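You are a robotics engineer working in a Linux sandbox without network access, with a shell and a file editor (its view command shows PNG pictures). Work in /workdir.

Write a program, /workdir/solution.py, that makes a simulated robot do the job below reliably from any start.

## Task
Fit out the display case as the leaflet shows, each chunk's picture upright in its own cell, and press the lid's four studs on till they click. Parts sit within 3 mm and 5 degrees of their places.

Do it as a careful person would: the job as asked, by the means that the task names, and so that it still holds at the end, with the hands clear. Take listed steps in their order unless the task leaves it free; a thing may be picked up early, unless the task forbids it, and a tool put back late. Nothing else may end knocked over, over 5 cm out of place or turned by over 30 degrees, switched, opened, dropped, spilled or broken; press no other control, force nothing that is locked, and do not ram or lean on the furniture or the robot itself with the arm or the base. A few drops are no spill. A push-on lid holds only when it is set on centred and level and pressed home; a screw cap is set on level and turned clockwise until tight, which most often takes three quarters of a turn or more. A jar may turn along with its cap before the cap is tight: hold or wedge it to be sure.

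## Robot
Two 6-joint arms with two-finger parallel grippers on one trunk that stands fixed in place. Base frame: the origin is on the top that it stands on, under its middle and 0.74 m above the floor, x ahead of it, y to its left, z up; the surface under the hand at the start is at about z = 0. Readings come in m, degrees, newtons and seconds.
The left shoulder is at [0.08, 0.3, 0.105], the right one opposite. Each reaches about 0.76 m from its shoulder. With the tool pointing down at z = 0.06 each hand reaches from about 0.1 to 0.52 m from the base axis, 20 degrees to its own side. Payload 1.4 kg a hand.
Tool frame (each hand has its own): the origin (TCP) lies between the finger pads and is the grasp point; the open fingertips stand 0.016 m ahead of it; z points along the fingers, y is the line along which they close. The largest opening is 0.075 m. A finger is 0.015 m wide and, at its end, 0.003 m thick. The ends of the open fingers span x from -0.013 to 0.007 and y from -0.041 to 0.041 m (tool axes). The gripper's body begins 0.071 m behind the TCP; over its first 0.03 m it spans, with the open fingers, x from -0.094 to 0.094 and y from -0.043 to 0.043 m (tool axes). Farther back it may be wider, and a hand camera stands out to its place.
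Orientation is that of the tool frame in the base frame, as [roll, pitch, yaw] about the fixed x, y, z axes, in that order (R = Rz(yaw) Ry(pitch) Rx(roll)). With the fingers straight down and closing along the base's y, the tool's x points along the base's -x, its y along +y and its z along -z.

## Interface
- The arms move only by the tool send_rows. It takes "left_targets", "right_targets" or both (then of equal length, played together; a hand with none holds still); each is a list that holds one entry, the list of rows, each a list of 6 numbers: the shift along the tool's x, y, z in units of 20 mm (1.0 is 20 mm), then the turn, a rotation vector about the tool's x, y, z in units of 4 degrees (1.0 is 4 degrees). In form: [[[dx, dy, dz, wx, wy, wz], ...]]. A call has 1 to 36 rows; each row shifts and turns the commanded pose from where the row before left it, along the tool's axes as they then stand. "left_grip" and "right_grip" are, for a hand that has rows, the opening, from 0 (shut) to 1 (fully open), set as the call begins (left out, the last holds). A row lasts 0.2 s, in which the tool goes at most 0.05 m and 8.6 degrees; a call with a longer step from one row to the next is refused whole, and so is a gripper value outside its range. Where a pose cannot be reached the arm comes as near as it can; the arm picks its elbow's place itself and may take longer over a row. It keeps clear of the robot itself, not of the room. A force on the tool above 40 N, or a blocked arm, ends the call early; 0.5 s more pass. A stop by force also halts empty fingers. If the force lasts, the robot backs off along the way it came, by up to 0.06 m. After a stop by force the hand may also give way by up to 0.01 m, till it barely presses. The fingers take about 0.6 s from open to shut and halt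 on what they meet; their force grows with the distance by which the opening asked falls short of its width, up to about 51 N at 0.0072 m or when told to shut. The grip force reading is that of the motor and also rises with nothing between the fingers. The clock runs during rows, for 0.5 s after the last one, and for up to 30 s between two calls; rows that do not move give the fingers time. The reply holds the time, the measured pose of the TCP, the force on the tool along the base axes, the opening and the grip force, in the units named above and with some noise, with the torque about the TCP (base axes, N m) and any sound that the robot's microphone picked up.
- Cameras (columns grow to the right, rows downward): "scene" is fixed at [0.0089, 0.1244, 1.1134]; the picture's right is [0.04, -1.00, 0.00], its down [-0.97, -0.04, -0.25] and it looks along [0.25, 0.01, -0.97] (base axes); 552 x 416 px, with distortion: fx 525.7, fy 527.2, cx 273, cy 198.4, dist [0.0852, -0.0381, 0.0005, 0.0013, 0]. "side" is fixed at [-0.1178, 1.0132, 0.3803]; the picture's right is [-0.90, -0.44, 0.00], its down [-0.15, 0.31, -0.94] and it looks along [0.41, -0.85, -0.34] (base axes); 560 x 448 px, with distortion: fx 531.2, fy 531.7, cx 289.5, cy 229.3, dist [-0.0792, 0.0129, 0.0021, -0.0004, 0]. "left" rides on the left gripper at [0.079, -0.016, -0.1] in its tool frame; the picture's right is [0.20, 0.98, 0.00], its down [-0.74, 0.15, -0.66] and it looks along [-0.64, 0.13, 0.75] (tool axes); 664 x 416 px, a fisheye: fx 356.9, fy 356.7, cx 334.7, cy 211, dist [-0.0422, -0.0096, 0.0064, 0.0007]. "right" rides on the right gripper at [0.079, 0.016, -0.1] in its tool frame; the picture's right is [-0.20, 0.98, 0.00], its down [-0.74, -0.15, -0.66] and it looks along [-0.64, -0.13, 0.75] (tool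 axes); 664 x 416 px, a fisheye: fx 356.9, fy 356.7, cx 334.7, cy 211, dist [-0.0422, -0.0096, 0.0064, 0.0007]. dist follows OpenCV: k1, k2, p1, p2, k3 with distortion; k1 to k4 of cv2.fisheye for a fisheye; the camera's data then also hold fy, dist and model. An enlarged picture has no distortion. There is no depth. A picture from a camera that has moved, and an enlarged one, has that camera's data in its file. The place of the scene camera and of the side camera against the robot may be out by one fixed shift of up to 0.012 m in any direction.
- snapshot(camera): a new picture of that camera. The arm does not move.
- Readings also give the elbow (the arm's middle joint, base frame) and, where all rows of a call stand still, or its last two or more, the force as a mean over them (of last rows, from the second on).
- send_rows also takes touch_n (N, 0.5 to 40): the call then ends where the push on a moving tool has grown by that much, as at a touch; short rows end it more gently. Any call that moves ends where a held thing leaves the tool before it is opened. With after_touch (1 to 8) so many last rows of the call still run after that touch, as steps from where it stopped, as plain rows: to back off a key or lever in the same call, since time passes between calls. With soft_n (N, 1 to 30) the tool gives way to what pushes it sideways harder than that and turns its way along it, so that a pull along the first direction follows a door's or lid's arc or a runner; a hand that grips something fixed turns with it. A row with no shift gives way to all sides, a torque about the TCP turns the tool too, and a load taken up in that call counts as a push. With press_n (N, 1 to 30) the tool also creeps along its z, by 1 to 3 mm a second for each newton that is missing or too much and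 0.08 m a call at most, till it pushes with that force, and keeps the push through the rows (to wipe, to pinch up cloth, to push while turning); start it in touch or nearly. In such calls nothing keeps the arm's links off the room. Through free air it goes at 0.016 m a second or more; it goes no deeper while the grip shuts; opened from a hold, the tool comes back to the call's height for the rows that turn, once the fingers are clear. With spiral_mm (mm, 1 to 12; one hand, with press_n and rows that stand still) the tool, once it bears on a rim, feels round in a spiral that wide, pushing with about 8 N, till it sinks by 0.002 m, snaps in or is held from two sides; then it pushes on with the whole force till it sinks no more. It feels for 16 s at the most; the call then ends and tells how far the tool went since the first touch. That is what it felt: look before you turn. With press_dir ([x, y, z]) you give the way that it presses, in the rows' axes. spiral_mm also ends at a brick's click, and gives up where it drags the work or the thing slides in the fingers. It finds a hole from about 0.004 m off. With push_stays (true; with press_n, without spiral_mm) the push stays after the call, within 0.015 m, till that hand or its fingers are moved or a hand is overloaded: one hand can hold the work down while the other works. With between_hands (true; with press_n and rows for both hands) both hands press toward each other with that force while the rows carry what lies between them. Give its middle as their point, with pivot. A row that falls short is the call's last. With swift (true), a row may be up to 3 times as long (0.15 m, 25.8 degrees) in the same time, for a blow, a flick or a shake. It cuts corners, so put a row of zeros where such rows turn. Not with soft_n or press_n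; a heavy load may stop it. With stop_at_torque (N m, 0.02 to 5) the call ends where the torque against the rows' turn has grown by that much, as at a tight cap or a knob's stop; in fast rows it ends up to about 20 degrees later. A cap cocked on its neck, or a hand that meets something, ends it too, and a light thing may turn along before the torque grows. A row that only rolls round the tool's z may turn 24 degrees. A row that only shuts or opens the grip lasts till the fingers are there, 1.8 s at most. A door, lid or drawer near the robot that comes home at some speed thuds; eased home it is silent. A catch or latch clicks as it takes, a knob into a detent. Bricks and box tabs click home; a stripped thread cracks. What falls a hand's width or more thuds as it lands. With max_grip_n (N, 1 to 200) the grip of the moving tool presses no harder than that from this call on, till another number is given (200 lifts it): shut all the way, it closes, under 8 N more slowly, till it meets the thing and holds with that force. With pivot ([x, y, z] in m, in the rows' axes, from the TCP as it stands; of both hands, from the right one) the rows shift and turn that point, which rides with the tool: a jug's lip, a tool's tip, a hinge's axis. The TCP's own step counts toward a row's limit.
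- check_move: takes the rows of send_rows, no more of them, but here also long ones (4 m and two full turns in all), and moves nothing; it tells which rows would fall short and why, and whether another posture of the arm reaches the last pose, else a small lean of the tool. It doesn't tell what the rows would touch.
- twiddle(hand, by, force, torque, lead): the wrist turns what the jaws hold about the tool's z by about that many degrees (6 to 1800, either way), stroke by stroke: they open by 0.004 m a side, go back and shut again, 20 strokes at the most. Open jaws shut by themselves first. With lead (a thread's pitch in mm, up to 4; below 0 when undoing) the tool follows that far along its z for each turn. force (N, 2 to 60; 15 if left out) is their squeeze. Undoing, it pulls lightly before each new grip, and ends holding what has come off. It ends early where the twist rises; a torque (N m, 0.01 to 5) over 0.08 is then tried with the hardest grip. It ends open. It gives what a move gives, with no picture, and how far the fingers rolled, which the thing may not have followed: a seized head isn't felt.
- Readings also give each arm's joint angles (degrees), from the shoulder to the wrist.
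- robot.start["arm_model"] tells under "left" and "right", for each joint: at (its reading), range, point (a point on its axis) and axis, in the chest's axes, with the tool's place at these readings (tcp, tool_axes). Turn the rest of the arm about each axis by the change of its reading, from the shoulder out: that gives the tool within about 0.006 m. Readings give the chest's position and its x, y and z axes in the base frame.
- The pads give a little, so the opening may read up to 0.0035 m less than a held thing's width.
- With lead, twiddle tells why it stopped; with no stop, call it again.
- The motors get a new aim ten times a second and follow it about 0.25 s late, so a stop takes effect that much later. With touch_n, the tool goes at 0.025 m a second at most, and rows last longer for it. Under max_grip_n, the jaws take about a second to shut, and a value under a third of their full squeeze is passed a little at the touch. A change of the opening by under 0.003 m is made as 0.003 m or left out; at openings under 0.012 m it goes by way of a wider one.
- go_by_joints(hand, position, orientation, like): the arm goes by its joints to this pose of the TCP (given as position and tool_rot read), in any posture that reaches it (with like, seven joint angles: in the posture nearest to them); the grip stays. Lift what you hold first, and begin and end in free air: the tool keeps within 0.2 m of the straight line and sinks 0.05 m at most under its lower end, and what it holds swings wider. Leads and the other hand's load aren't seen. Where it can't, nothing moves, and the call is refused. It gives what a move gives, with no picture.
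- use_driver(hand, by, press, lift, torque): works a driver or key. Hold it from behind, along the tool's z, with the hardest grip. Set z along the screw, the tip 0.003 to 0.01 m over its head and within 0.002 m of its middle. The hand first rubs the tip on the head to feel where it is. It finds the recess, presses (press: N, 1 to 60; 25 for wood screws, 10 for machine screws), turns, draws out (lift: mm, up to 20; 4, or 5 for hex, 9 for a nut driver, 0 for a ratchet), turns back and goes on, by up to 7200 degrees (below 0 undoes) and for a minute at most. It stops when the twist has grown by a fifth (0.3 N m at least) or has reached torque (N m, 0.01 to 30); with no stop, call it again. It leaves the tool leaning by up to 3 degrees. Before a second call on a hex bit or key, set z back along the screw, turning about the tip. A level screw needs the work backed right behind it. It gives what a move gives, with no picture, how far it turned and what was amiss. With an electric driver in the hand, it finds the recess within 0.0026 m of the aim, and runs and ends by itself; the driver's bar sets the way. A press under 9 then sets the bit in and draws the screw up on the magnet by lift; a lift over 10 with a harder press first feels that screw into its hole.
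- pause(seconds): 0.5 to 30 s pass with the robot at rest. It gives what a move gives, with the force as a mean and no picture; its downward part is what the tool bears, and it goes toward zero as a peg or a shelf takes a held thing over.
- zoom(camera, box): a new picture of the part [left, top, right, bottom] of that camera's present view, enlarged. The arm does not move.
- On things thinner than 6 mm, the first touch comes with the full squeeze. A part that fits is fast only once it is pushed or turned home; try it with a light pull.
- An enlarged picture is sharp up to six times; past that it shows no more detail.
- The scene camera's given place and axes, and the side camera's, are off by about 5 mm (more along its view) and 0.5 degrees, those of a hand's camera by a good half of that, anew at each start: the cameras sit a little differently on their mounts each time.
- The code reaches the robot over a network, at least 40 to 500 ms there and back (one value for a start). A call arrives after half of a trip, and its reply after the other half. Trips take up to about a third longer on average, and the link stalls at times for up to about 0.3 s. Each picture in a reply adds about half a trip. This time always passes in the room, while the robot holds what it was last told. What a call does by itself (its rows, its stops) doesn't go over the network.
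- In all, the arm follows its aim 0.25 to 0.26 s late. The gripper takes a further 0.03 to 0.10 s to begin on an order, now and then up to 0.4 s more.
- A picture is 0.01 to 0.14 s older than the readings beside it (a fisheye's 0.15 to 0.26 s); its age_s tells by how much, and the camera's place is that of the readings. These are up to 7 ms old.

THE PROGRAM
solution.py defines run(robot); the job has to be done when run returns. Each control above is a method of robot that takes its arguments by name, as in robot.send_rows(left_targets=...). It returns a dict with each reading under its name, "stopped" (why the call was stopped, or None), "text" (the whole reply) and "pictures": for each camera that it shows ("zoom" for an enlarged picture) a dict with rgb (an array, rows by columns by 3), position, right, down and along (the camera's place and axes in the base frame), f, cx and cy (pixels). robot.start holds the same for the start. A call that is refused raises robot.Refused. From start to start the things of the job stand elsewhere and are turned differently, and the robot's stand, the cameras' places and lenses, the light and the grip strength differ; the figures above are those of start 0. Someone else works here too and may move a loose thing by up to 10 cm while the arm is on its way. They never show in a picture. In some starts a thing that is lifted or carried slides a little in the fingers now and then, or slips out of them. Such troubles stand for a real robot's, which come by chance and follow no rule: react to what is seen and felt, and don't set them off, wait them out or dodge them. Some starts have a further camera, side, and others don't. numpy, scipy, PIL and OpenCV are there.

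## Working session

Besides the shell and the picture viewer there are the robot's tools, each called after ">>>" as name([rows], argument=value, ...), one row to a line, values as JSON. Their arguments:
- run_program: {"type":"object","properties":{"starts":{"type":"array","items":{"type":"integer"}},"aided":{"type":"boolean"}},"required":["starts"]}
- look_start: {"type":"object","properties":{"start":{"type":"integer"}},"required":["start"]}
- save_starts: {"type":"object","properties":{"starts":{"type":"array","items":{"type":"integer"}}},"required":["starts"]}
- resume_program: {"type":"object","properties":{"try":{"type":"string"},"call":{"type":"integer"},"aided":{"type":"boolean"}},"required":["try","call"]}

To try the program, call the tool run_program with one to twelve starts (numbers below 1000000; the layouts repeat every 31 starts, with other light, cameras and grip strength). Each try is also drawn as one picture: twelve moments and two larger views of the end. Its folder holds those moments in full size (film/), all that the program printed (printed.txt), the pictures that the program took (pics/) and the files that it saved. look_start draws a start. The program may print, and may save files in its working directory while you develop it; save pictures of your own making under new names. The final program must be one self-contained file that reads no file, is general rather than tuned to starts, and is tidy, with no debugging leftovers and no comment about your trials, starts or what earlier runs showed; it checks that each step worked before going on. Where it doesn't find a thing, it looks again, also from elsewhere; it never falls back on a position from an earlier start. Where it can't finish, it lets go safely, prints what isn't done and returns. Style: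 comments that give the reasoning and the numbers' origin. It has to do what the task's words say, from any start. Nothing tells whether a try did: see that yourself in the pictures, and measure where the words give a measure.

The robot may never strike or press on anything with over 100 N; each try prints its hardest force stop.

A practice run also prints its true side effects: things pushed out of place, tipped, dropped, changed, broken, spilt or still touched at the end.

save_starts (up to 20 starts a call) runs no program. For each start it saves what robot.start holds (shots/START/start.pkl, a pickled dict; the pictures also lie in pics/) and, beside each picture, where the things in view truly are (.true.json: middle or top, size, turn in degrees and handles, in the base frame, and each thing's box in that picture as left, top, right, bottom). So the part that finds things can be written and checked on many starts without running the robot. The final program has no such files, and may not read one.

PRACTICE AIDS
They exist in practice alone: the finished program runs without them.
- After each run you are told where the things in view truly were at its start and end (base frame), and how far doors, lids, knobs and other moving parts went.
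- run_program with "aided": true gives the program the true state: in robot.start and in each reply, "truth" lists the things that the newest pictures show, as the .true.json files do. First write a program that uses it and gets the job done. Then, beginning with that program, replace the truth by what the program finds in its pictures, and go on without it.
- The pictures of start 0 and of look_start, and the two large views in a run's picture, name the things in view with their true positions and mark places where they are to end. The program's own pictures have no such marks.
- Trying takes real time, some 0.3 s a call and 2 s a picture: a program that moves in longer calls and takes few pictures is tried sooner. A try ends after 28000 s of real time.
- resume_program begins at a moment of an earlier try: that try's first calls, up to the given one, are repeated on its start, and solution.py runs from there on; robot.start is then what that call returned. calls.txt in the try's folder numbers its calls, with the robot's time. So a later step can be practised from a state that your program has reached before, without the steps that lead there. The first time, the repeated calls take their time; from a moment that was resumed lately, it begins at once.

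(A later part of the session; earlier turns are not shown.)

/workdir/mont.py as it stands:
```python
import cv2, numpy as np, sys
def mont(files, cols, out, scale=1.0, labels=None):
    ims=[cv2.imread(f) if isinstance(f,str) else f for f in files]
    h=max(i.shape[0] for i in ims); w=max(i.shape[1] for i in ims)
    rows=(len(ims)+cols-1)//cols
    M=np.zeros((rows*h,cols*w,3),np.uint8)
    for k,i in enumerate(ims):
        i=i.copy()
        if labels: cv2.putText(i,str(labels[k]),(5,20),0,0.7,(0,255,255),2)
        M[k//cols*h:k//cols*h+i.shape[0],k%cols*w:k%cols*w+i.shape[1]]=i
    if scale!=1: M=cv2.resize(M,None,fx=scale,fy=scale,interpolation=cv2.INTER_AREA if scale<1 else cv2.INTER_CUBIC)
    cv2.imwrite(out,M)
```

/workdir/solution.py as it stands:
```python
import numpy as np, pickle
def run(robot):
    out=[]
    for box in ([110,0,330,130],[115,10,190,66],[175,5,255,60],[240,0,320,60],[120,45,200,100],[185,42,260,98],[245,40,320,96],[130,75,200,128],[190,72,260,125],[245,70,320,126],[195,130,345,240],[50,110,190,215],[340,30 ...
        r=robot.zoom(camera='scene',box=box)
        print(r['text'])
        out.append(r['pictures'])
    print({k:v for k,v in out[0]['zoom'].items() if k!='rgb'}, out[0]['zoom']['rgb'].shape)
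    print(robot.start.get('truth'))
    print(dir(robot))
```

```bash
cd /workdir && ls runs/004_start18 runs/004_start18/pics; head -30 runs/004_start18/printed.txt | cut -c1-300; grep "'position'" runs/004_start18/printed.txt | cut -c1-600; cat runs/004_start18/calls.txt | head -5
```

```text
runs/004_start18:
calls.txt
film
film.png
pics
printed.txt
solution.py

runs/004_start18/pics:
000_left.json
000_left.png
000_right.json
000_right.png
000_scene.json
000_scene.png
000_side.json
000_side.png
001_zoom.json
001_zoom.png
002_zoom.json
002_zoom.png
003_zoom.json
003_zoom.png
004_zoom.json
004_zoom.png
005_zoom.json
005_zoom.png
006_zoom.json
006_zoom.png
007_zoom.json
007_zoom.png
008_zoom.json
008_zoom.png
009_zoom.json
009_zoom.png
010_zoom.json
010_zoom.png
011_zoom.json
011_zoom.png
012_zoom.json
012_zoom.png
013_zoom.json
013_zoom.png
014_zoom.json
014_zoom.png
015_zoom.json
015_zoom.png
2.53 times; it has an f, cx and cy of its own
7.44 times; it has an f, cx and cy of its own
6.95 times; it has an f, cx and cy of its own
6.95 times; it has an f, cx and cy of its own
6.97 times; it has an f, cx and cy of its own
7.40 times; it has an f, cx and cy of its own
7.39 times; it has an f, cx and cy of its own
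7.92 times; it has an f, cx and cy of its own
7.91 times; it has an f, cx and cy of its own
7.38 times; it has an f, cx and cy of its own
3.69 times; it has an f, cx and cy of its own
4.00 times; it has an f, cx and cy of its own
3.13 times; it has an f, cx and cy of its own
5.53 times; it has an f, cx and cy of its own
4.02 times; it has an f, cx and cy of its own
{'position': array([-0.0515,  0.1867,  1.1677]), 'right': array([-0.0517, -0.9987,  0.    ]), 'down': array([-0.9563,  0.0495, -0.2883]), 'along': array([ 0.2879, -0.0149, -0.9575]), 'f': 1284.3, 'cx': 408.4, 'cy': 541.0, 'age_s': 0.068} (417, 552, 3)
[{'name': 'display case', 'centre': [0.336, 0.169, 0.024], 'size': [0.292, 0.144, 0.047], 'yaw': 91.0, 'tilt': 0, 'foot_top_z': [0.0, 0.047]}, {'name': 'long divider', 'centre': [0.483, 0.53, 0.019], 'size': [0.275, 0.006, 0.028], 'yaw': -98.0, 'tilt': 0, 'foot_top_z': [0.005, 0.033]}, {'name': 'sho
['Refused', '__class__', '__copy__', '__deepcopy__', '__delattr__', '__dict__', '__dir__', '__doc__', '__eq__', '__firstlineno__', '__format__', '__ge__', '__getattr__', '__getattribute__', '__getstate__', '__gt__', '__hash__', '__init__', '__init_subclass__', '__le__', '__lt__', '__module__', '__ne
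{'position': array([-0.0515,  0.1867,  1.1677]), 'right': array([-0.0517, -0.9987,  0.    ]), 'down': array([-0.9563,  0.0495, -0.2883]), 'along': array([ 0.2879, -0.0149, -0.9575]), 'f': 1284.3, 'cx': 408.4, 'cy': 541.0, 'age_s': 0.068} (417, 552, 3)
1 0.1 s zoom
2 0.2 s zoom
3 0.3 s zoom
4 0.5 s zoom
5 0.6 s zoom
```

```bash
cd /workdir && python3 -c "
from mont import *
mont([f'runs/004_start18/pics/{k:03d}_zoom.png' for k in range(2,11)],3,'v/a.png')
mont([f'runs/004_start18/pics/{k:03d}_zoom.png' for k in [1,11,12,13,14,15]],3,'v/b.png')
"
```

```text
(no output)
```

View /workdir/v/a.png

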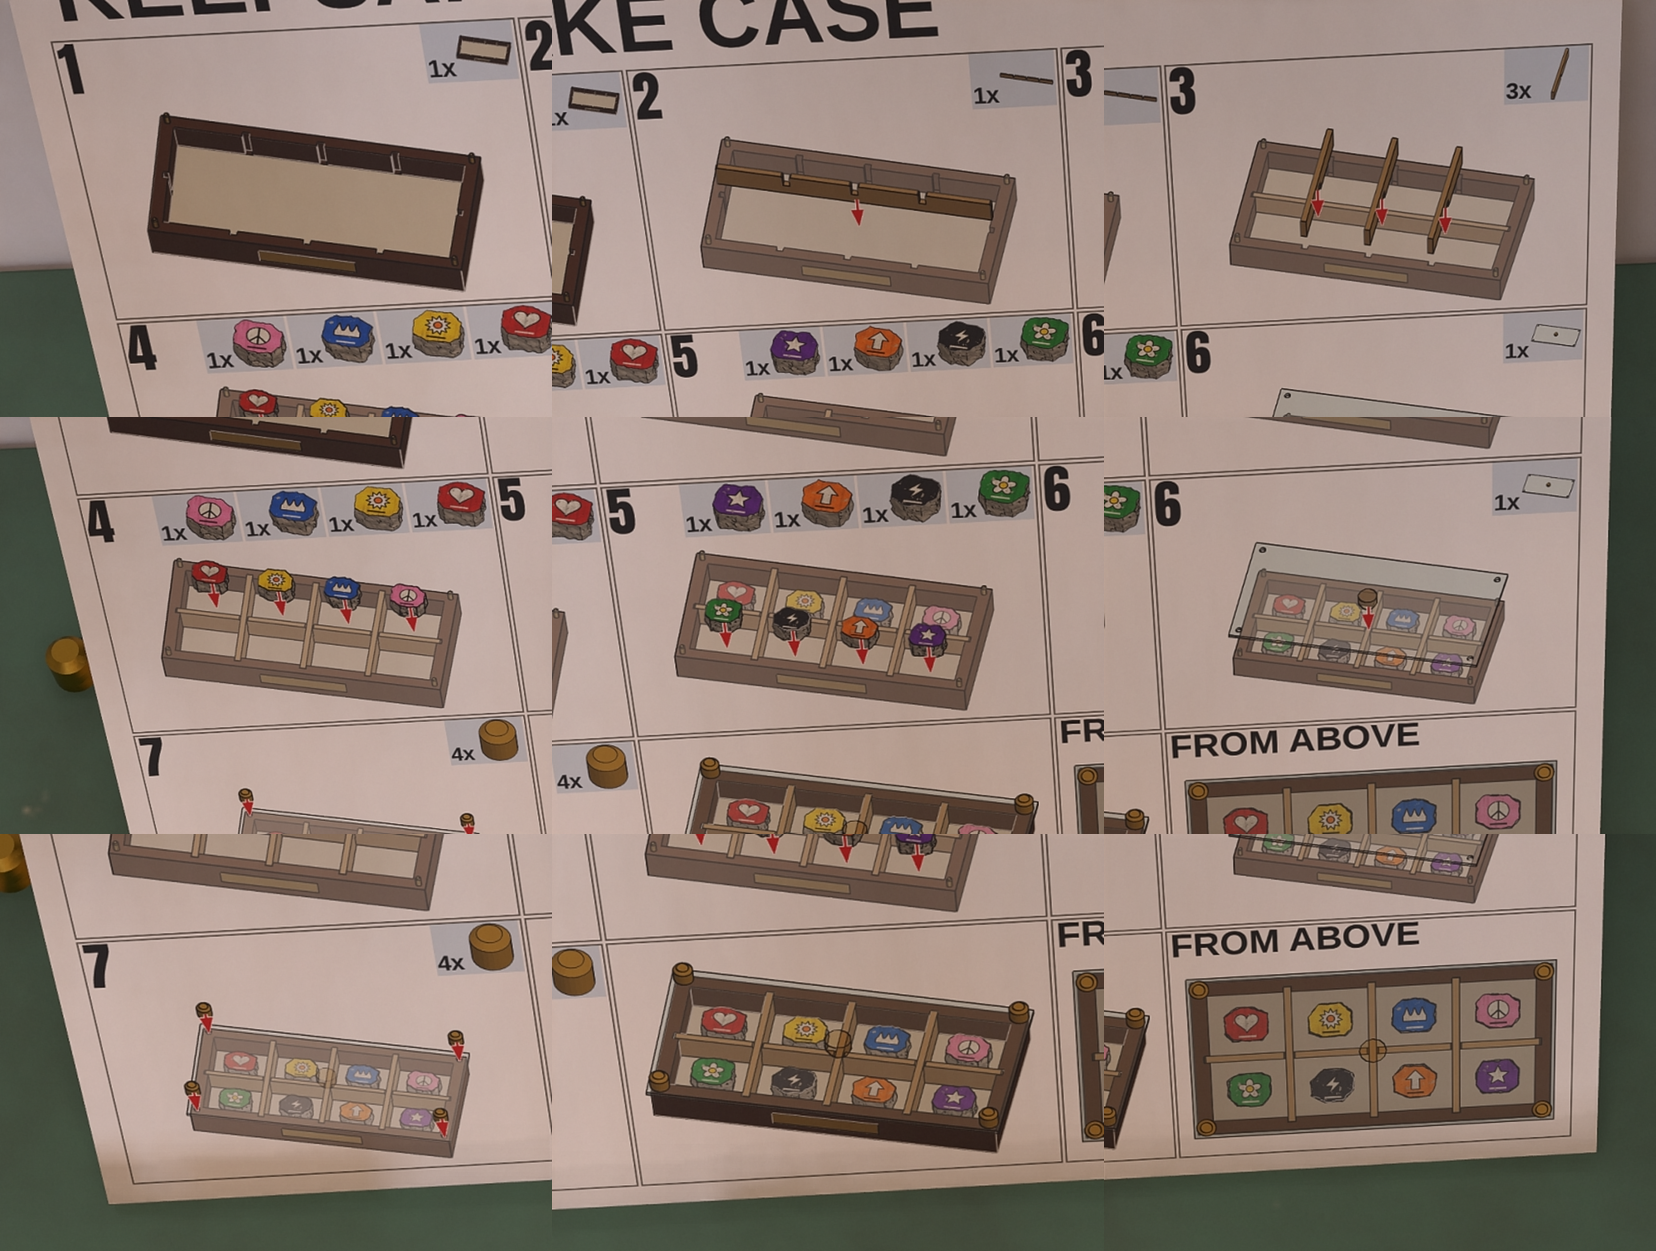

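View /workdir/v/b.png

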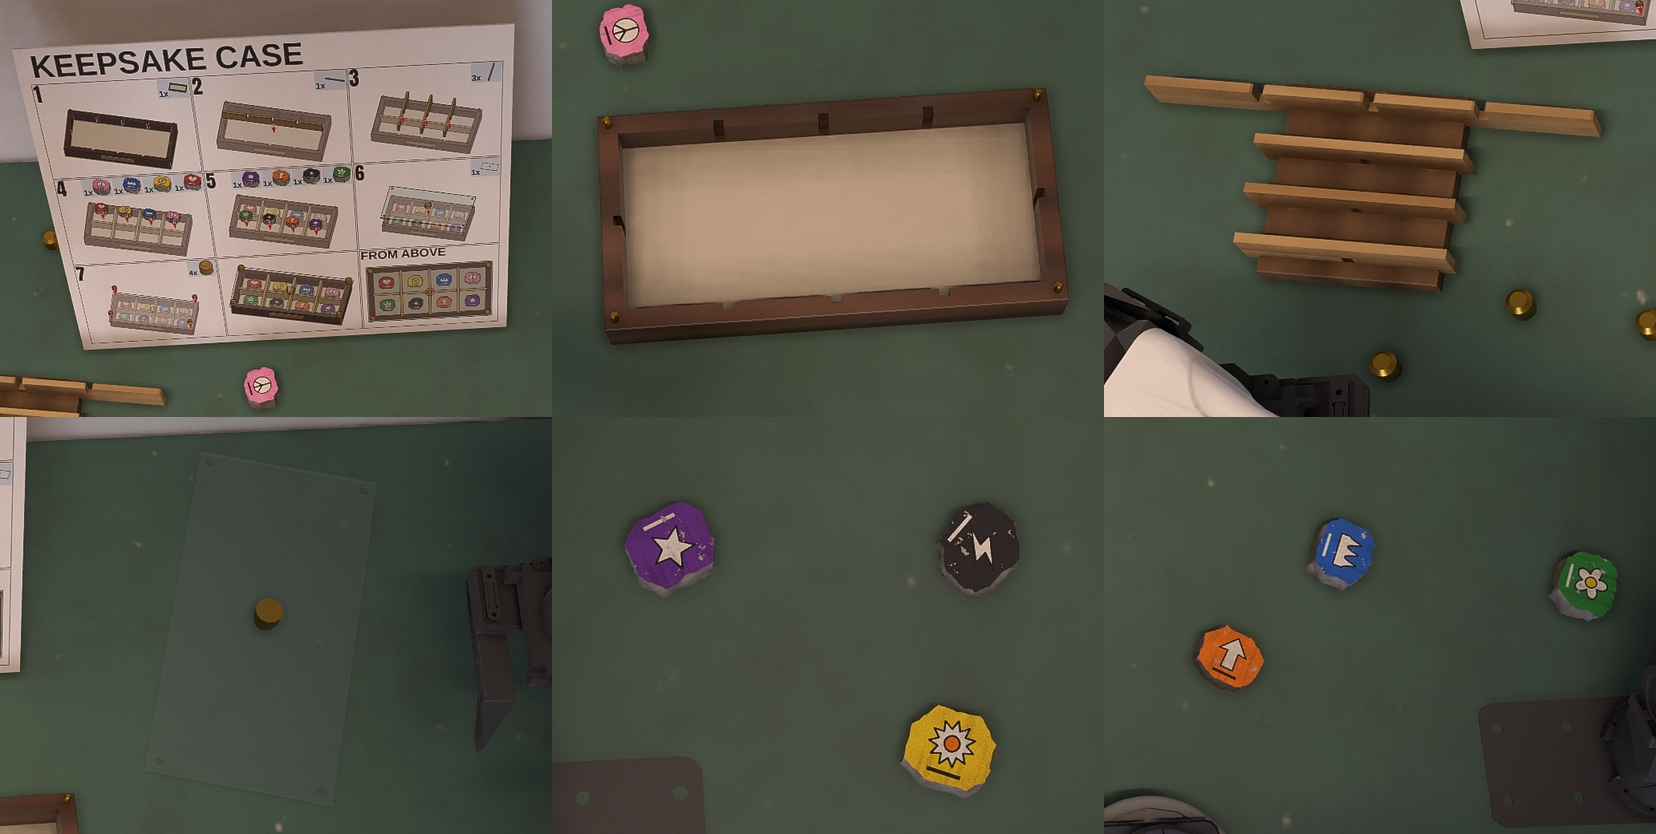

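```bash
cd /workdir && mkdir -p exp && cat > exp/base.py <<'E'
import numpy as np, pickle, time
from scipy.spatial.transform import Rotation as Rot
np.set_printoptions(precision=4, suppress=True, linewidth=200)
def pose(p, R):
    T=np.eye(4); T[:3,:3]=R; T[:3,3]=p; return T
def read(r,h):
    return pose(r[h+'_position'], Rot.from_euler('xyz', r[h+'_tool_rot'], degrees=True).as_matrix())
def down(p,yaw=0,tilt=0):
    return pose(p,(Rot.from_euler('z',yaw,degrees=True)*Rot.from_euler('y',-tilt,degrees=True)*Rot.from_euler('xyz',[180,0,180],degrees=True)).as_matrix())
def rows(A,B,step=0.03,ang=7):
    rv=Rot.from_matrix(A[:3,:3].T@B[:3,:3]).as_rotvec()
    d=B[:3,3]-A[:3,3]
    n=int(max(1,np.ceil(np.linalg.norm(d)/step),np.ceil(np.degrees(np.linalg.norm(rv))/ang)))
    out=[]
    for k in range(n):
        R=A[:3,:3]@Rot.from_rotvec(rv*k/n).as_matrix()
        out.append(list(R.T@d/n/0.02)+list(np.degrees(rv)/n/4))
    return [[float(x) for x in r] for r in out]
class Arm:
    def __init__(s,robot,h):
        s.robot=robot; s.h=h; s.r=robot.start; s.cmd=read(s.r,h); s.log=[]
    def go(s,T,step=0.03,ang=7,pad=0,tag='',**kw):
        R=rows(s.cmd,T,step,ang)+[[0]*6]*pad
        if 'grip' in kw: kw[s.h+'_grip']=kw.pop('grip')
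        t=time.time()
        for i in range(0,len(R),36):
            s.r=s.robot.send_rows(**{s.h+'_targets':[R[i:i+36]]},**kw)
        s.cmd=T.copy(); M=read(s.r,s.h)
        print(tag,'cmd',T[:3,3],'err mm',np.round((M[:3,3]-T[:3,3])*1e3,1),'rot',np.round(Rot.from_matrix(M[:3,:3]@T[:3,:3].T).as_rotvec(degrees=True),1),'F',s.r[s.h+'_contact_force'],'q',s.r[s.h+'_joint angles'],'gap',s.r[s.h+'_finger_gap'],s.r['stopped'],'t %.1f'%s.r['clock'])
        return s.r
    def snap(s,tag='',cam=None,box=None):
        r=s.robot.snapshot(camera=cam or s.h) if box is None else s.robot.zoom(camera=cam or s.h,box=box)
        s.log.append((tag,{k:v for k,v in s.r.items() if k!='pictures'},r,s.cmd.copy()))
        return r
E
cat exp/base.py > solution.py; cat >> solution.py <<'E'
def run(robot):
    a=Arm(robot,'left')
    r=a.go(a.cmd,tag='zero'); print(r.keys(), list(r['pictures'])); print(r['text'])
    a.go(a.cmd,tag='zero')
    T=down([0.2,0.45,0.2]); a.go(T)
    T=down([0.3,0.17,0.15]); a.go(T)
    for k in range(3): a.go(T,tag='zero')
    r=a.snap(); print(r.keys(), r['text'])
    for ax in range(3):
        for d in [1]*6+[-1]*8+[1]*2:
            T=T.copy(); T[ax,3]+=d*0.001; a.go(T,tag=f'ax{ax} {d:+d}')
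    print(robot.check_move(left_targets=[[[-20,0,0,0,0,0]]]))
    print(robot.pause(seconds=1)['text'])
E
```

```text
(no output)
```

>>> run_program(starts=[18])

```text
start 18: the program ran to its end; ended at 48 s after 58 calls; force stops 0; side effects: none; picture: runs/005_start18/film.png
truly, at the start (base frame, m): display case middle [0.336, 0.169, 0.024], turned 91.0 degrees; long divider middle [0.483, 0.53, 0.019], turned -98.0 degrees; short divider middle [0.388, 0.544, 0.019], turned -98.0 degrees; short divider middle [0.42, 0.539, 0.019], turned -98.0 degrees; short divider middle [0.451, 0.535, 0.019], turned -98.0 degrees; red painted chunk middle [0.341, -0.033, 0.01], turned 11.0 degrees; yellow painted chunk middle [0.091, 0.099, 0.01], turned -111.0 degrees; blue painted chunk middle [0.183, -0.132, 0.01], turned 156.0 degrees; pink painted chunk middle [0.472, 0.3, 0.01], turned -165.0 degrees; green painted chunk middle [0.158, -0.268, 0.01], turned 157.0 degrees; black painted chunk middle [0.173, 0.081, 0.01], turned 136.0 degrees; orange painted chunk middle [0.127, -0.06, 0.01], turned -119.0 degrees; purple painted chunk middle [0.18, 0.209, 0.01], turned 114.0 degrees; clear lid middle [0.565, -0.148, 0.012], turned -15.0 degrees; press stud middle [0.354, 0.442, 0.008], turned 70.0 degrees; press stud middle [0.32, 0.521, 0.008], turned 106.0 degrees
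truly, at the end (base frame, m): display case middle [0.336, 0.169, 0.024], turned 91.0 degrees; long divider middle [0.483, 0.53, 0.019], turned -98.0 degrees; short divider middle [0.388, 0.544, 0.019], turned -98.0 degrees; short divider middle [0.42, 0.539, 0.019], turned -98.0 degrees; short divider middle [0.451, 0.535, 0.019], turned -98.0 degrees; red painted chunk middle [0.341, -0.033, 0.01], turned 11.0 degrees; yellow painted chunk middle [0.091, 0.099, 0.01], turned -111.0 degrees; blue painted chunk middle [0.183, -0.132, 0.01], turned 156.0 degrees; pink painted chunk middle [0.472, 0.3, 0.01], turned -165.0 degrees; green painted chunk middle [0.158, -0.268, 0.01], turned 157.0 degrees; black painted chunk middle [0.173, 0.081, 0.01], turned 136.0 degrees; orange painted chunk middle [0.127, -0.06, 0.01], turned -119.0 degrees; purple painted chunk middle [0.18, 0.209, 0.01], turned 114.0 degrees; clear lid middle [0.565, -0.148, 0.012], turned -15.0 degrees; press stud middle [0.354, 0.442, 0.008], turned 70.0 degrees; press stud middle [0.32, 0.521, 0.008], turned 106.0 degrees
8, 20.9] gap 0.075 None t 39.6
ax2 -1 cmd [0.3   0.17  0.153] err mm [-13.5  26.8 -22.6] rot [-0.   0.4  0.1] F [0.4, -0.2, -0.1] q [20.7, 4.1, 0.0, 99.2, 77.0, 89.8, 20.9] gap 0.075 None t 40.4
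ax2 -1 cmd [0.3   0.17  0.152] err mm [-13.4  26.6 -21.9] rot [-0.1  0.3  0.1] F [-0.2, -1.0, 0.1] q [20.8, 4.1, 0.0, 99.3, 77.0, 89.8, 20.9] gap 0.075 None t 41.2
ax2 -1 cmd [0.3   0.17  0.151] err mm [-13.1  26.8 -21.9] rot [-0.1  0.3  0.1] F [-0.2, -1.0, -0.2] q [20.8, 4.1, 0.0, 99.5, 76.7, 89.8, 20.9] gap 0.075 None t 42.0
ax2 -1 cmd [0.3  0.17 0.15] err mm [-13.2  26.7 -21.7] rot [-0.1  0.3  0.1] F [0.2, -0.4, 0.0] q [20.8, 4.1, 0.0, 99.7, 76.5, 89.8, 20.9] gap 0.075 None t 42.8
ax2 -1 cmd [0.3   0.17  0.149] err mm [-13.1  26.6 -21.7] rot [-0.1  0.3  0.1] F [-0.3, -0.2, 0.0] q [20.8, 4.1, 0.0, 99.9, 76.3, 89.8, 20.9] gap 0.075 None t 43.6
ax2 -1 cmd [0.3   0.17  0.148] err mm [-14.5  26.6 -22.3] rot [-0.   0.5  0. ] F [0.5, 0.4, 0.3] q [20.9, 4.0, 0.0, 100.4, 76.1, 89.8, 20.9] gap 0.075 None t 44.4
ax2 +1 cmd [0.3   0.17  0.149] err mm [-14.5  26.6 -23.3] rot [-0.   0.5  0. ] F [0.8, -0.5, 0.4] q [20.9, 4.0, 0.0, 100.4, 76.1, 89.8, 20.9] gap 0.075 None t 45.1
ax2 +1 cmd [0.3  0.17 0.15] err mm [-14.5  26.6 -23.9] rot [-0.   0.5  0. ] F [-0.6, -0.1, -0.5] q [20.9, 4.0, 0.0, 100.3, 76.1, 89.8, 20.9] gap 0.075 None t 45.9
{'stopped': None, 'text': 'left hand would fall short: row 1 (row 1: joint 4 at its end (1 is at the shoulder); short by 0.257 m and 0.0 degrees; no clear posture reaches the last pose from here)', 'left hand would fall short': 'row 1 (row 1: joint 4 at its end (1 is at the shoulder); short by 0.257 m and 0.0 degrees; no clear posture reaches the last pose from here)', 'pictures': {}}
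clock: 47.6
left_position: [0.2855, 0.1966, 0.1261]
left_tool_rot: [-180.0, -0.5, -180.0]
left_contact_force: [-0.4, 0.5, -0.6]
left_mean force: [0.02, 0.05, -0.71]
left_ft_torque: [-0.05, 0.03, 0.02]
left_finger_gap: 0.075
left_grip_force: 0.1
left_joint angles: [20.9, 4.0, 0.0, 100.3, 76.1, 89.8, 20.9]
left_elbow: [0.096, 0.286, 0.3679]
right_position: [0.399, -0.2973, 0.1307]
right_tool_rot: [179.6, 0.3, 179.9]
right_contact_force: [-0.9, 0.1, -0.4]
right_mean force: [0.09, 0.18, 0.22]
right_ft_torque: [0.0, 0.0, 0.0]
right_finger_gap: 0.075
right_grip_force: 0.2
right_joint angles: [0.3, 24.9, 0.0, 72.8, 82.0, 89.6, 0.3]
right_elbow: [0.191, -0.2989, 0.3451]
chest position: [-0.0002, 0.0, 0.1049]
chest axes: [[1.0, 0.0, 0.0], [0.0, 1.0, 0.0], [0.0, 0.0, 1.0]]
```

```bash
cd /workdir; grep -v '^left_\|^right_\|^chest' runs/005_start18/printed.txt | cut -c1-200 | head -52; ls runs/005_start18/pics
```

```text
zero cmd [0.1588 0.5393 0.1317] err mm [-0.1  0.1  0. ] rot [ 0.1  0.  -0. ] F [-0.2, 1.3, -0.3] q [-59.0, 1.3, 0.0, 101.8, 76.7, 90.4, -58.8] gap 0.075 None t 0.8
dict_keys(['stopped', 'text', 'clock', 'left_position', 'left_tool_rot', 'left_contact_force', 'left_mean force', 'left_ft_torque', 'left_finger_gap', 'left_grip_force', 'left_joint angles', 'left_elb
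clock: 0.8
left joints allow a turn about the tool's z of: [50.0, -190.0]
zero cmd [0.1588 0.5393 0.1317] err mm [-0.1  0.1  0. ] rot [ 0.1  0.  -0. ] F [-0.7, -0.4, 0.6] q [-59.0, 1.3, 0.0, 101.8, 76.7, 90.4, -58.8] gap 0.075 None t 1.6
 cmd [0.2  0.45 0.2 ] err mm [-12.2  28.6 -22.4] rot [ 0.2  0.3 -0.1] F [-0.1, 0.4, -0.7] q [-45.8, -4.2, 0.0, 96.7, 87.5, 90.4, -45.9] gap 0.075 None t 2.8
 cmd [0.3  0.17 0.15] err mm [-13.6  28.2 -23.1] rot [ 0.   0.5 -0.3] F [-0.3, 0.7, -1.3] q [20.6, 4.0, 0.0, 100.1, 76.3, 89.8, 20.3] gap 0.075 None t 5.6
zero cmd [0.3  0.17 0.15] err mm [-13.6  28.2 -23.1] rot [ 0.   0.5 -0.3] F [-0.9, 0.8, -0.5] q [20.6, 4.0, 0.0, 100.1, 76.3, 89.8, 20.3] gap 0.075 None t 6.3
zero cmd [0.3  0.17 0.15] err mm [-13.6  28.2 -23.1] rot [ 0.   0.5 -0.3] F [-0.7, 1.0, -0.5] q [20.6, 4.0, 0.0, 100.1, 76.3, 89.8, 20.3] gap 0.075 None t 7.1
zero cmd [0.3  0.17 0.15] err mm [-13.6  28.2 -23.1] rot [ 0.   0.5 -0.3] F [-1.5, -0.3, -1.4] q [20.6, 4.0, 0.0, 100.1, 76.3, 89.8, 20.3] gap 0.075 None t 7.9
dict_keys(['stopped', 'text', 'taken', 'pictures']) taken
ax0 +1 cmd [0.301 0.17  0.15 ] err mm [-13.   27.4 -22.8] rot [-0.1  0.4 -0.3] F [-1.1, 1.0, -0.9] q [20.6, 4.3, 0.0, 99.7, 76.3, 89.8, 20.3] gap 0.075 None t 8.8
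ax0 +1 cmd [0.302 0.17  0.15 ] err mm [-14.   27.4 -22.8] rot [-0.1  0.4 -0.3] F [-1.2, -0.5, 0.0] q [20.6, 4.3, 0.0, 99.7, 76.3, 89.8, 20.3] gap 0.075 None t 9.7
ax0 +1 cmd [0.303 0.17  0.15 ] err mm [-13.9  27.1 -23.1] rot [-0.1  0.4 -0.2] F [-2.2, 0.2, -1.1] q [20.6, 4.6, 0.0, 99.5, 76.3, 89.8, 20.4] gap 0.075 None t 10.4
ax0 +1 cmd [0.304 0.17  0.15 ] err mm [-14.1  27.  -23. ] rot [-0.1  0.3 -0.2] F [-0.8, 0.0, -0.6] q [20.5, 4.7, 0.0, 99.3, 76.3, 89.8, 20.4] gap 0.075 None t 11.2
ax0 +1 cmd [0.305 0.17  0.15 ] err mm [-13.9  26.9 -23.3] rot [-0.1  0.3 -0.1] F [-0.5, 0.2, -0.6] q [20.4, 5.0, 0.0, 99.1, 76.2, 89.8, 20.4] gap 0.075 None t 12.0
ax0 +1 cmd [0.306 0.17  0.15 ] err mm [-13.7  26.3 -23.3] rot [-0.1  0.3 -0.1] F [-0.3, 1.0, -0.2] q [20.4, 5.2, 0.0, 98.8, 76.3, 89.8, 20.4] gap 0.075 None t 12.8
ax0 -1 cmd [0.305 0.17  0.15 ] err mm [-12.9  26.  -23.2] rot [-0.1  0.3 -0.1] F [0.6, 0.1, 1.0] q [20.5, 5.1, 0.0, 98.9, 76.2, 89.8, 20.4] gap 0.075 None t 13.6
ax0 -1 cmd [0.304 0.17  0.15 ] err mm [-13.3  26.8 -23.7] rot [-0.1  0.4 -0.1] F [1.7, -0.7, 0.7] q [20.5, 4.9, 0.0, 99.2, 76.2, 89.8, 20.4] gap 0.075 None t 14.4
ax0 -1 cmd [0.303 0.17  0.15 ] err mm [-12.4  26.8 -23.7] rot [-0.1  0.4 -0.1] F [1.7, -0.8, 1.0] q [20.5, 4.9, 0.0, 99.2, 76.2, 89.8, 20.4] gap 0.075 None t 15.2
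ax0 -1 cmd [0.302 0.17  0.15 ] err mm [-12.9  26.7 -24.5] rot [ 0.   0.5 -0.2] F [1.3, 0.1, 1.1] q [20.6, 4.7, 0.0, 99.7, 76.1, 89.8, 20.4] gap 0.075 None t 16.0
ax0 -1 cmd [0.301 0.17  0.15 ] err mm [-12.3  26.7 -23.6] rot [-0.1  0.4 -0.3] F [1.9, 0.2, 1.6] q [20.6, 4.5, 0.0, 99.7, 76.2, 89.8, 20.4] gap 0.075 None t 16.8
ax0 -1 cmd [0.3  0.17 0.15] err mm [-12.9  27.1 -24.4] rot [ 0.   0.5 -0.2] F [0.6, 0.4, -0.8] q [20.7, 4.3, 0.0, 100.1, 76.1, 89.8, 20.4] gap 0.075 None t 17.5
ax0 -1 cmd [0.299 0.17  0.15 ] err mm [-13.   27.5 -24.2] rot [ 0.   0.5 -0.2] F [-0.1, -0.9, 0.1] q [20.7, 4.1, 0.0, 100.3, 76.1, 89.8, 20.5] gap 0.075 None t 18.3
ax0 -1 cmd [0.298 0.17  0.15 ] err mm [-12.4  26.9 -24.6] rot [ 0.   0.5 -0.2] F [1.1, 0.5, 0.7] q [20.9, 4.0, 0.0, 100.4, 76.1, 89.8, 20.6] gap 0.075 None t 19.1
ax0 +1 cmd [0.299 0.17  0.15 ] err mm [-13.4  26.9 -24.6] rot [ 0.   0.5 -0.2] F [1.6, 0.1, 0.6] q [20.9, 4.0, 0.0, 100.4, 76.1, 89.8, 20.6] gap 0.075 None t 19.9
ax0 +1 cmd [0.3  0.17 0.15] err mm [-13.9  27.2 -24.5] rot [ 0.   0.5 -0.2] F [-0.7, 1.0, 0.0] q [20.8, 4.1, 0.0, 100.3, 76.1, 89.8, 20.6] gap 0.075 None t 20.7
ax1 +1 cmd [0.3   0.171 0.15 ] err mm [-13.9  26.7 -24.3] rot [0.  0.5 0. ] F [-1.1, 0.0, -0.9] q [20.7, 4.0, 0.0, 100.4, 76.1, 89.8, 20.6] gap 0.075 None t 21.5
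ax1 +1 cmd [0.3   0.172 0.15 ] err mm [-13.7  26.2 -24.3] rot [-0.   0.5  0.1] F [1.1, -1.2, 0.5] q [20.5, 4.0, 0.0, 100.4, 76.1, 89.8, 20.6] gap 0.075 None t 22.3
ax1 +1 cmd [0.3   0.173 0.15 ] err mm [-13.3  26.6 -24. ] rot [-0.   0.5  0.1] F [-0.3, 0.9, -1.8] q [20.2, 4.0, 0.0, 100.4, 76.1, 89.8, 20.4] gap 0.075 None t 23.1
ax1 +1 cmd [0.3   0.174 0.15 ] err mm [-13.3  25.6 -24. ] rot [-0.   0.5  0.1] F [1.2, -0.5, 0.7] q [20.2, 4.0, 0.0, 100.4, 76.1, 89.8, 20.4] gap 0.075 None t 23.9
ax1 +1 cmd [0.3   0.175 0.15 ] err mm [-12.9  26.5 -23.8] rot [-0.   0.4  0.1] F [2.0, -0.9, 0.9] q [19.9, 3.8, 0.0, 100.5, 76.0, 89.8, 20.0] gap 0.075 None t 24.6
ax1 +1 cmd [0.3   0.176 0.15 ] err mm [-12.9  26.4 -24. ] rot [-0.   0.4  0.1] F [0.0, -0.5, 0.7] q [19.7, 3.8, 0.0, 100.5, 76.1, 89.8, 19.8] gap 0.075 None t 25.4
ax1 -1 cmd [0.3   0.175 0.15 ] err mm [-13.4  26.8 -24.2] rot [-0.   0.4  0. ] F [1.1, -0.3, 0.2] q [19.9, 3.8, 0.0, 100.6, 76.1, 89.8, 19.8] gap 0.075 None t 26.2
ax1 -1 cmd [0.3   0.174 0.15 ] err mm [-13.5  27.3 -24.2] rot [ 0.   0.5 -0.1] F [-1.1, -0.1, -1.7] q [20.0, 3.8, 0.0, 100.6, 76.1, 89.8, 19.9] gap 0.075 None t 27.0
ax1 -1 cmd [0.3   0.173 0.15 ] err mm [-13.4  27.7 -24.1] rot [ 0.   0.5 -0.2] F [-1.2, -0.1, -0.7] q [20.1, 3.8, 0.0, 100.6, 76.1, 89.8, 19.9] gap 0.075 None t 27.8
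ax1 -1 cmd [0.3   0.172 0.15 ] err mm [-13.4  27.2 -23.3] rot [-0.1  0.3 -0.3] F [-0.6, 0.5, -0.4] q [20.4, 3.8, 0.0, 100.3, 76.1, 89.8, 20.1] gap 0.075 None t 28.6
ax1 -1 cmd [0.3   0.171 0.15 ] err mm [-13.1  27.3 -23. ] rot [-0.1  0.3 -0.3] F [-1.3, 1.0, -0.2] q [20.5, 3.9, 0.0, 100.2, 76.1, 89.8, 20.2] gap 0.075 None t 29.4
ax1 -1 cmd [0.3  0.17 0.15] err mm [-13.3  27.5 -23.2] rot [-0.1  0.3 -0.3] F [0.2, 0.0, -0.7] q [20.7, 3.9, 0.0, 100.2, 76.1, 89.8, 20.4] gap 0.075 None t 30.1
ax1 -1 cmd [0.3   0.169 0.15 ] err mm [-13.1  27.9 -23.2] rot [-0.1  0.2 -0.2] F [-1.1, 0.9, -0.2] q [20.8, 4.0, 0.0, 100.0, 76.1, 89.8, 20.5] gap 0.075 None t 30.9
ax1 -1 cmd [0.3   0.168 0.15 ] err mm [-13.4  27.1 -23. ] rot [-0.1  0.2 -0.2] F [-0.9, 0.8, -1.2] q [21.1, 4.1, 0.0, 100.0, 76.1, 89.8, 20.9] gap 0.075 None t 31.7
ax1 +1 cmd [0.3   0.169 0.15 ] err mm [-12.8  26.9 -22.8] rot [-0.1  0.2  0. ] F [-1.2, 0.7, -1.2] q [20.9, 4.1, 0.0, 99.9, 76.1, 89.8, 20.9] gap 0.075 None t 32.5
ax1 +1 cmd [0.3  0.17 0.15] err mm [-12.8  25.9 -22.8] rot [-0.1  0.2  0. ] F [-1.7, 0.6, -1.0] q [20.9, 4.1, 0.0, 99.9, 76.1, 89.8, 20.9] gap 0.075 None t 33.3
ax2 +1 cmd [0.3   0.17  0.151] err mm [-12.8  25.9 -23.8] rot [-0.1  0.2  0. ] F [-1.9, 0.5, -1.2] q [20.9, 4.1, 0.0, 99.9, 76.1, 89.8, 20.9] gap 0.075 None t 34.1
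ax2 +1 cmd [0.3   0.17  0.152] err mm [-12.9  25.9 -23.7] rot [-0.1  0.2  0. ] F [-1.2, -0.2, 0.0] q [20.9, 4.1, 0.0, 99.7, 76.4, 89.8, 20.9] gap 0.075 None t 34.9
ax2 +1 cmd [0.3   0.17  0.153] err mm [-12.8  25.7 -24. ] rot [-0.1  0.2  0. ] F [-0.4, -0.1, -0.3] q [20.9, 4.1, 0.0, 99.5, 76.5, 89.8, 20.9] gap 0.075 None t 35.7
ax2 +1 cmd [0.3   0.17  0.154] err mm [-12.7  26.  -24. ] rot [-0.1  0.1  0. ] F [-1.5, 0.6, -0.7] q [20.9, 4.1, 0.0, 99.3, 76.8, 89.8, 20.9] gap 0.075 None t 36.5
ax2 +1 cmd [0.3   0.17  0.155] err mm [-12.6  26.4 -24.1] rot [-0.1  0.2  0.1] F [-0.3, 0.8, -0.8] q [20.8, 4.1, 0.0, 99.1, 76.9, 89.8, 20.9] gap 0.075 None t 37.2
ax2 +1 cmd [0.3   0.17  0.156] err mm [-12.5  26.5 -23.8] rot [-0.1  0.2  0.1] F [0.2, 0.6, 0.1] q [20.7, 4.1, 0.0, 98.8, 77.3, 89.8, 20.9] gap 0.075 None t 38.0
ax2 -1 cmd [0.3   0.17  0.155] err mm [-12.6  26.2 -23.2] rot [-0.1  0.2  0.1] F [0.4, -0.3, 1.2] q [20.8, 4.1, 0.0, 98.9, 77.2, 89.8, 20.9] gap 0.075 None t 38.8
ax2 -1 cmd [0.3   0.17  0.154] err mm [-13.5  26.8 -23.6] rot [-0.   0.4  0.1] F [-0.4, 0.7, 0.1] q [20.7, 4.1, 0.0, 99.2, 77.0, 89.8, 20.9] gap 0.075 None t 39.6
ax2 -1 cmd [0.3   0.17  0.153] err mm [-13.5  26.8 -22.6] rot [-0.   0.4  0.1] F [0.4, -0.2, -0.1] q [20.7, 4.1, 0.0, 99.2, 77.0, 89.8, 20.9] gap 0.075 None t 40.4
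000_left.json
000_left.png
000_right.json
000_right.png
000_scene.json
000_scene.png
000_side.json
000_side.png
009_left.json
009_left.png
```

View /workdir/runs/005_start18/pics/009_left.png

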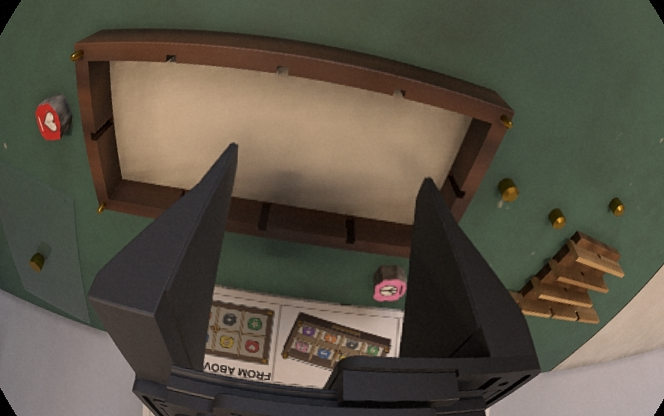

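```bash
cd /workdir && python3 -c "
import pickle,numpy as np
from scipy.spatial.transform import Rotation as Rot
np.set_printoptions(precision=4,suppress=True,linewidth=200)
for s in [0,1,2,3,12,17,24]:
    d=pickle.load(open(f'shots/{s}/start.pkl','rb'))
    for h in ['left','right']:
        m=d['arm_model'][h]; P=np.array(m['point']); A=np.array(m['axis']); t=np.array(m['tcp'])
        u=P[3]-P[1]; f=P[4]-P[3]
        W=P[5]+A[5]*((P[6]-P[5])@A[5])
        R=Rot.from_euler('xyz',d[h+'_tool_rot'],degrees=True).as_matrix(); p=d['pictures'][h]
        C=np.c_[p['right'],p['down'],p['along']]
        print(s,h,np.array([np.linalg.norm(u),np.linalg.norm(f),np.linalg.norm(W-P[4]),np.linalg.norm(t-W)]),'%.2f %.2f'%(np.degrees(np.arccos(u[2]/np.linalg.norm(u)))-m['at'][1],np.degrees(np.arccos(f[2]/np.linalg.norm(f)))-m['at'][1]-m['at'][3]),R.T@(p['position']-d[h+'_position']),Rot.from_matrix(R.T@C).as_rotvec(degrees=True),p['f'],p['cx'],p['cy'],p['dist'])
    print(d['pictures']['side']['position'],d['pictures']['side']['f'],d['pictures']['scene']['rgb'].shape,d['pictures']['scene']['dist'],d['chest position'])
"; python3 -c "
from mont import *
mont([f'shots/{s}/pics/000_left.png' for s in range(1,13)],3,'v/a.png',labels=range(1,13),scale=0.85)
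"
```

```text
0 left [0.264  0.2522 0.074  0.172 ] 0.01 -13.77 [ 0.0766 -0.0166 -0.1009] [-34.3681 -27.8781  74.6805] 356.9 334.7 211.0 [-0.0422 -0.0096  0.0064  0.0007]
0 right [0.264  0.2523 0.074  0.172 ] -0.00 -13.76 [ 0.0794  0.017  -0.1006] [-29.5406 -36.2574  96.7625] 356.9 334.7 211.0 [-0.0422 -0.0096  0.0064  0.0007]
[-0.1178  1.0132  0.3803] 531.2 (416, 552, 3) [ 0.0852 -0.0381  0.0005  0.0013  0.    ] [-0.0, -0.0001, 0.1049]
1 left [0.264  0.2522 0.0739 0.1721] -0.01 -13.76 [ 0.0769 -0.0168 -0.101 ] [-34.4086 -27.8375  74.6998] 356.9 334.7 211.0 [-0.0422 -0.0096  0.0064  0.0007]
1 right [0.2641 0.2522 0.0739 0.1721] 0.00 -13.75 [ 0.0793  0.0169 -0.1002] [-29.4734 -36.18    96.8872] 356.9 334.7 211.0 [-0.0422 -0.0096  0.0064  0.0007]
[0.1527 1.1633 0.3889] 531.4 (416, 552, 3) [ 0.0852 -0.0381  0.0005  0.0013  0.    ] [0.0001, 0.0001, 0.1049]
2 left [0.264  0.2523 0.074  0.1721] -0.02 -13.77 [ 0.0768 -0.0166 -0.1009] [-34.4298 -28.0069  74.7628] 356.9 334.7 211.0 [-0.0422 -0.0096  0.0064  0.0007]
2 right [0.2641 0.2523 0.0739 0.172 ] 0.01 -13.75 [ 0.0794  0.0171 -0.1006] [-29.5191 -36.2673  96.9176] 356.9 334.7 211.0 [-0.0422 -0.0096  0.0064  0.0007]
[-0.1172 -0.2376  1.4377] 560.1 (416, 552, 3) [ 0.0852 -0.0381  0.0005  0.0013  0.    ] [0.0002, -0.0001, 0.1051]
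3 left [0.264  0.2522 0.074  0.172 ] -0.01 -13.77 [ 0.0764 -0.0166 -0.1008] [-34.2426 -27.9759  74.846 ] 356.9 334.7 211.0 [-0.0422 -0.0096  0.0064  0.0007]
3 right [0.264  0.2522 0.074  0.1721] -0.01 -13.77 [ 0.0796  0.0172 -0.1004] [-29.3525 -36.2676  96.9121] 356.9 334.7 211.0 [-0.0422 -0.0096  0.0064  0.0007]
[-0.011   1.1045  0.5158] 561.6 (416, 552, 3) [ 0.0852 -0.0381  0.0005  0.0013  0.    ] [0.0001, -0.0001, 0.1051]
12 left [0.264  0.2522 0.074  0.172 ] -0.01 -13.76 [ 0.0767 -0.0168 -0.1009] [-34.3846 -28.0131  74.6588] 356.9 334.7 211.0 [-0.0422 -0.0096  0.0064  0.0007]
12 right [0.264  0.2522 0.0739 0.172 ] 0.01 -13.76 [ 0.0793  0.0171 -0.1003] [-29.5172 -36.3439  96.7391] 356.9 334.7 211.0 [-0.0422 -0.0096  0.0064  0.0007]
[0.1247 1.2339 0.428 ] 561.6 (416, 552, 3) [ 0.0852 -0.0381  0.0005  0.0013  0.    ] [-0.0, -0.0, 0.1051]
17 left [0.2641 0.2522 0.074  0.172 ] -0.00 -13.75 [ 0.0766 -0.0165 -0.1007] [-34.3033 -27.9507  74.5583] 356.9 334.7 211.0 [-0.0422 -0.0096  0.0064  0.0007]
17 right [0.2641 0.2522 0.0739 0.1721] 0.00 -13.75 [ 0.0792  0.017  -0.1003] [-29.5037 -36.2254  96.7269] 356.9 334.7 211.0 [-0.0422 -0.0096  0.0064  0.0007]
[-0.3326  1.0384  0.4789] 561.6 (416, 552, 3) [ 0.0852 -0.0381  0.0005  0.0013  0.    ] [0.0001, 0.0001, 0.1049]
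24 left [0.264  0.2522 0.0739 0.172 ] 0.00 -13.76 [ 0.0767 -0.0165 -0.1009] [-34.4147 -28.0233  74.5927] 356.9 334.7 211.0 [-0.0422 -0.0096  0.0064  0.0007]
24 right [0.264  0.2522 0.074  0.1721] -0.00 -13.77 [ 0.0794  0.0169 -0.1004] [-29.5977 -36.3289  96.7847] 356.9 334.7 211.0 [-0.0422 -0.0096  0.0064  0.0007]
[-0.2958  0.7641  0.5003] 451.3 (416, 552, 3) [ 0.0852 -0.0381  0.0005  0.0013  0.    ] [0.0003, 0.0001, 0.105]
```

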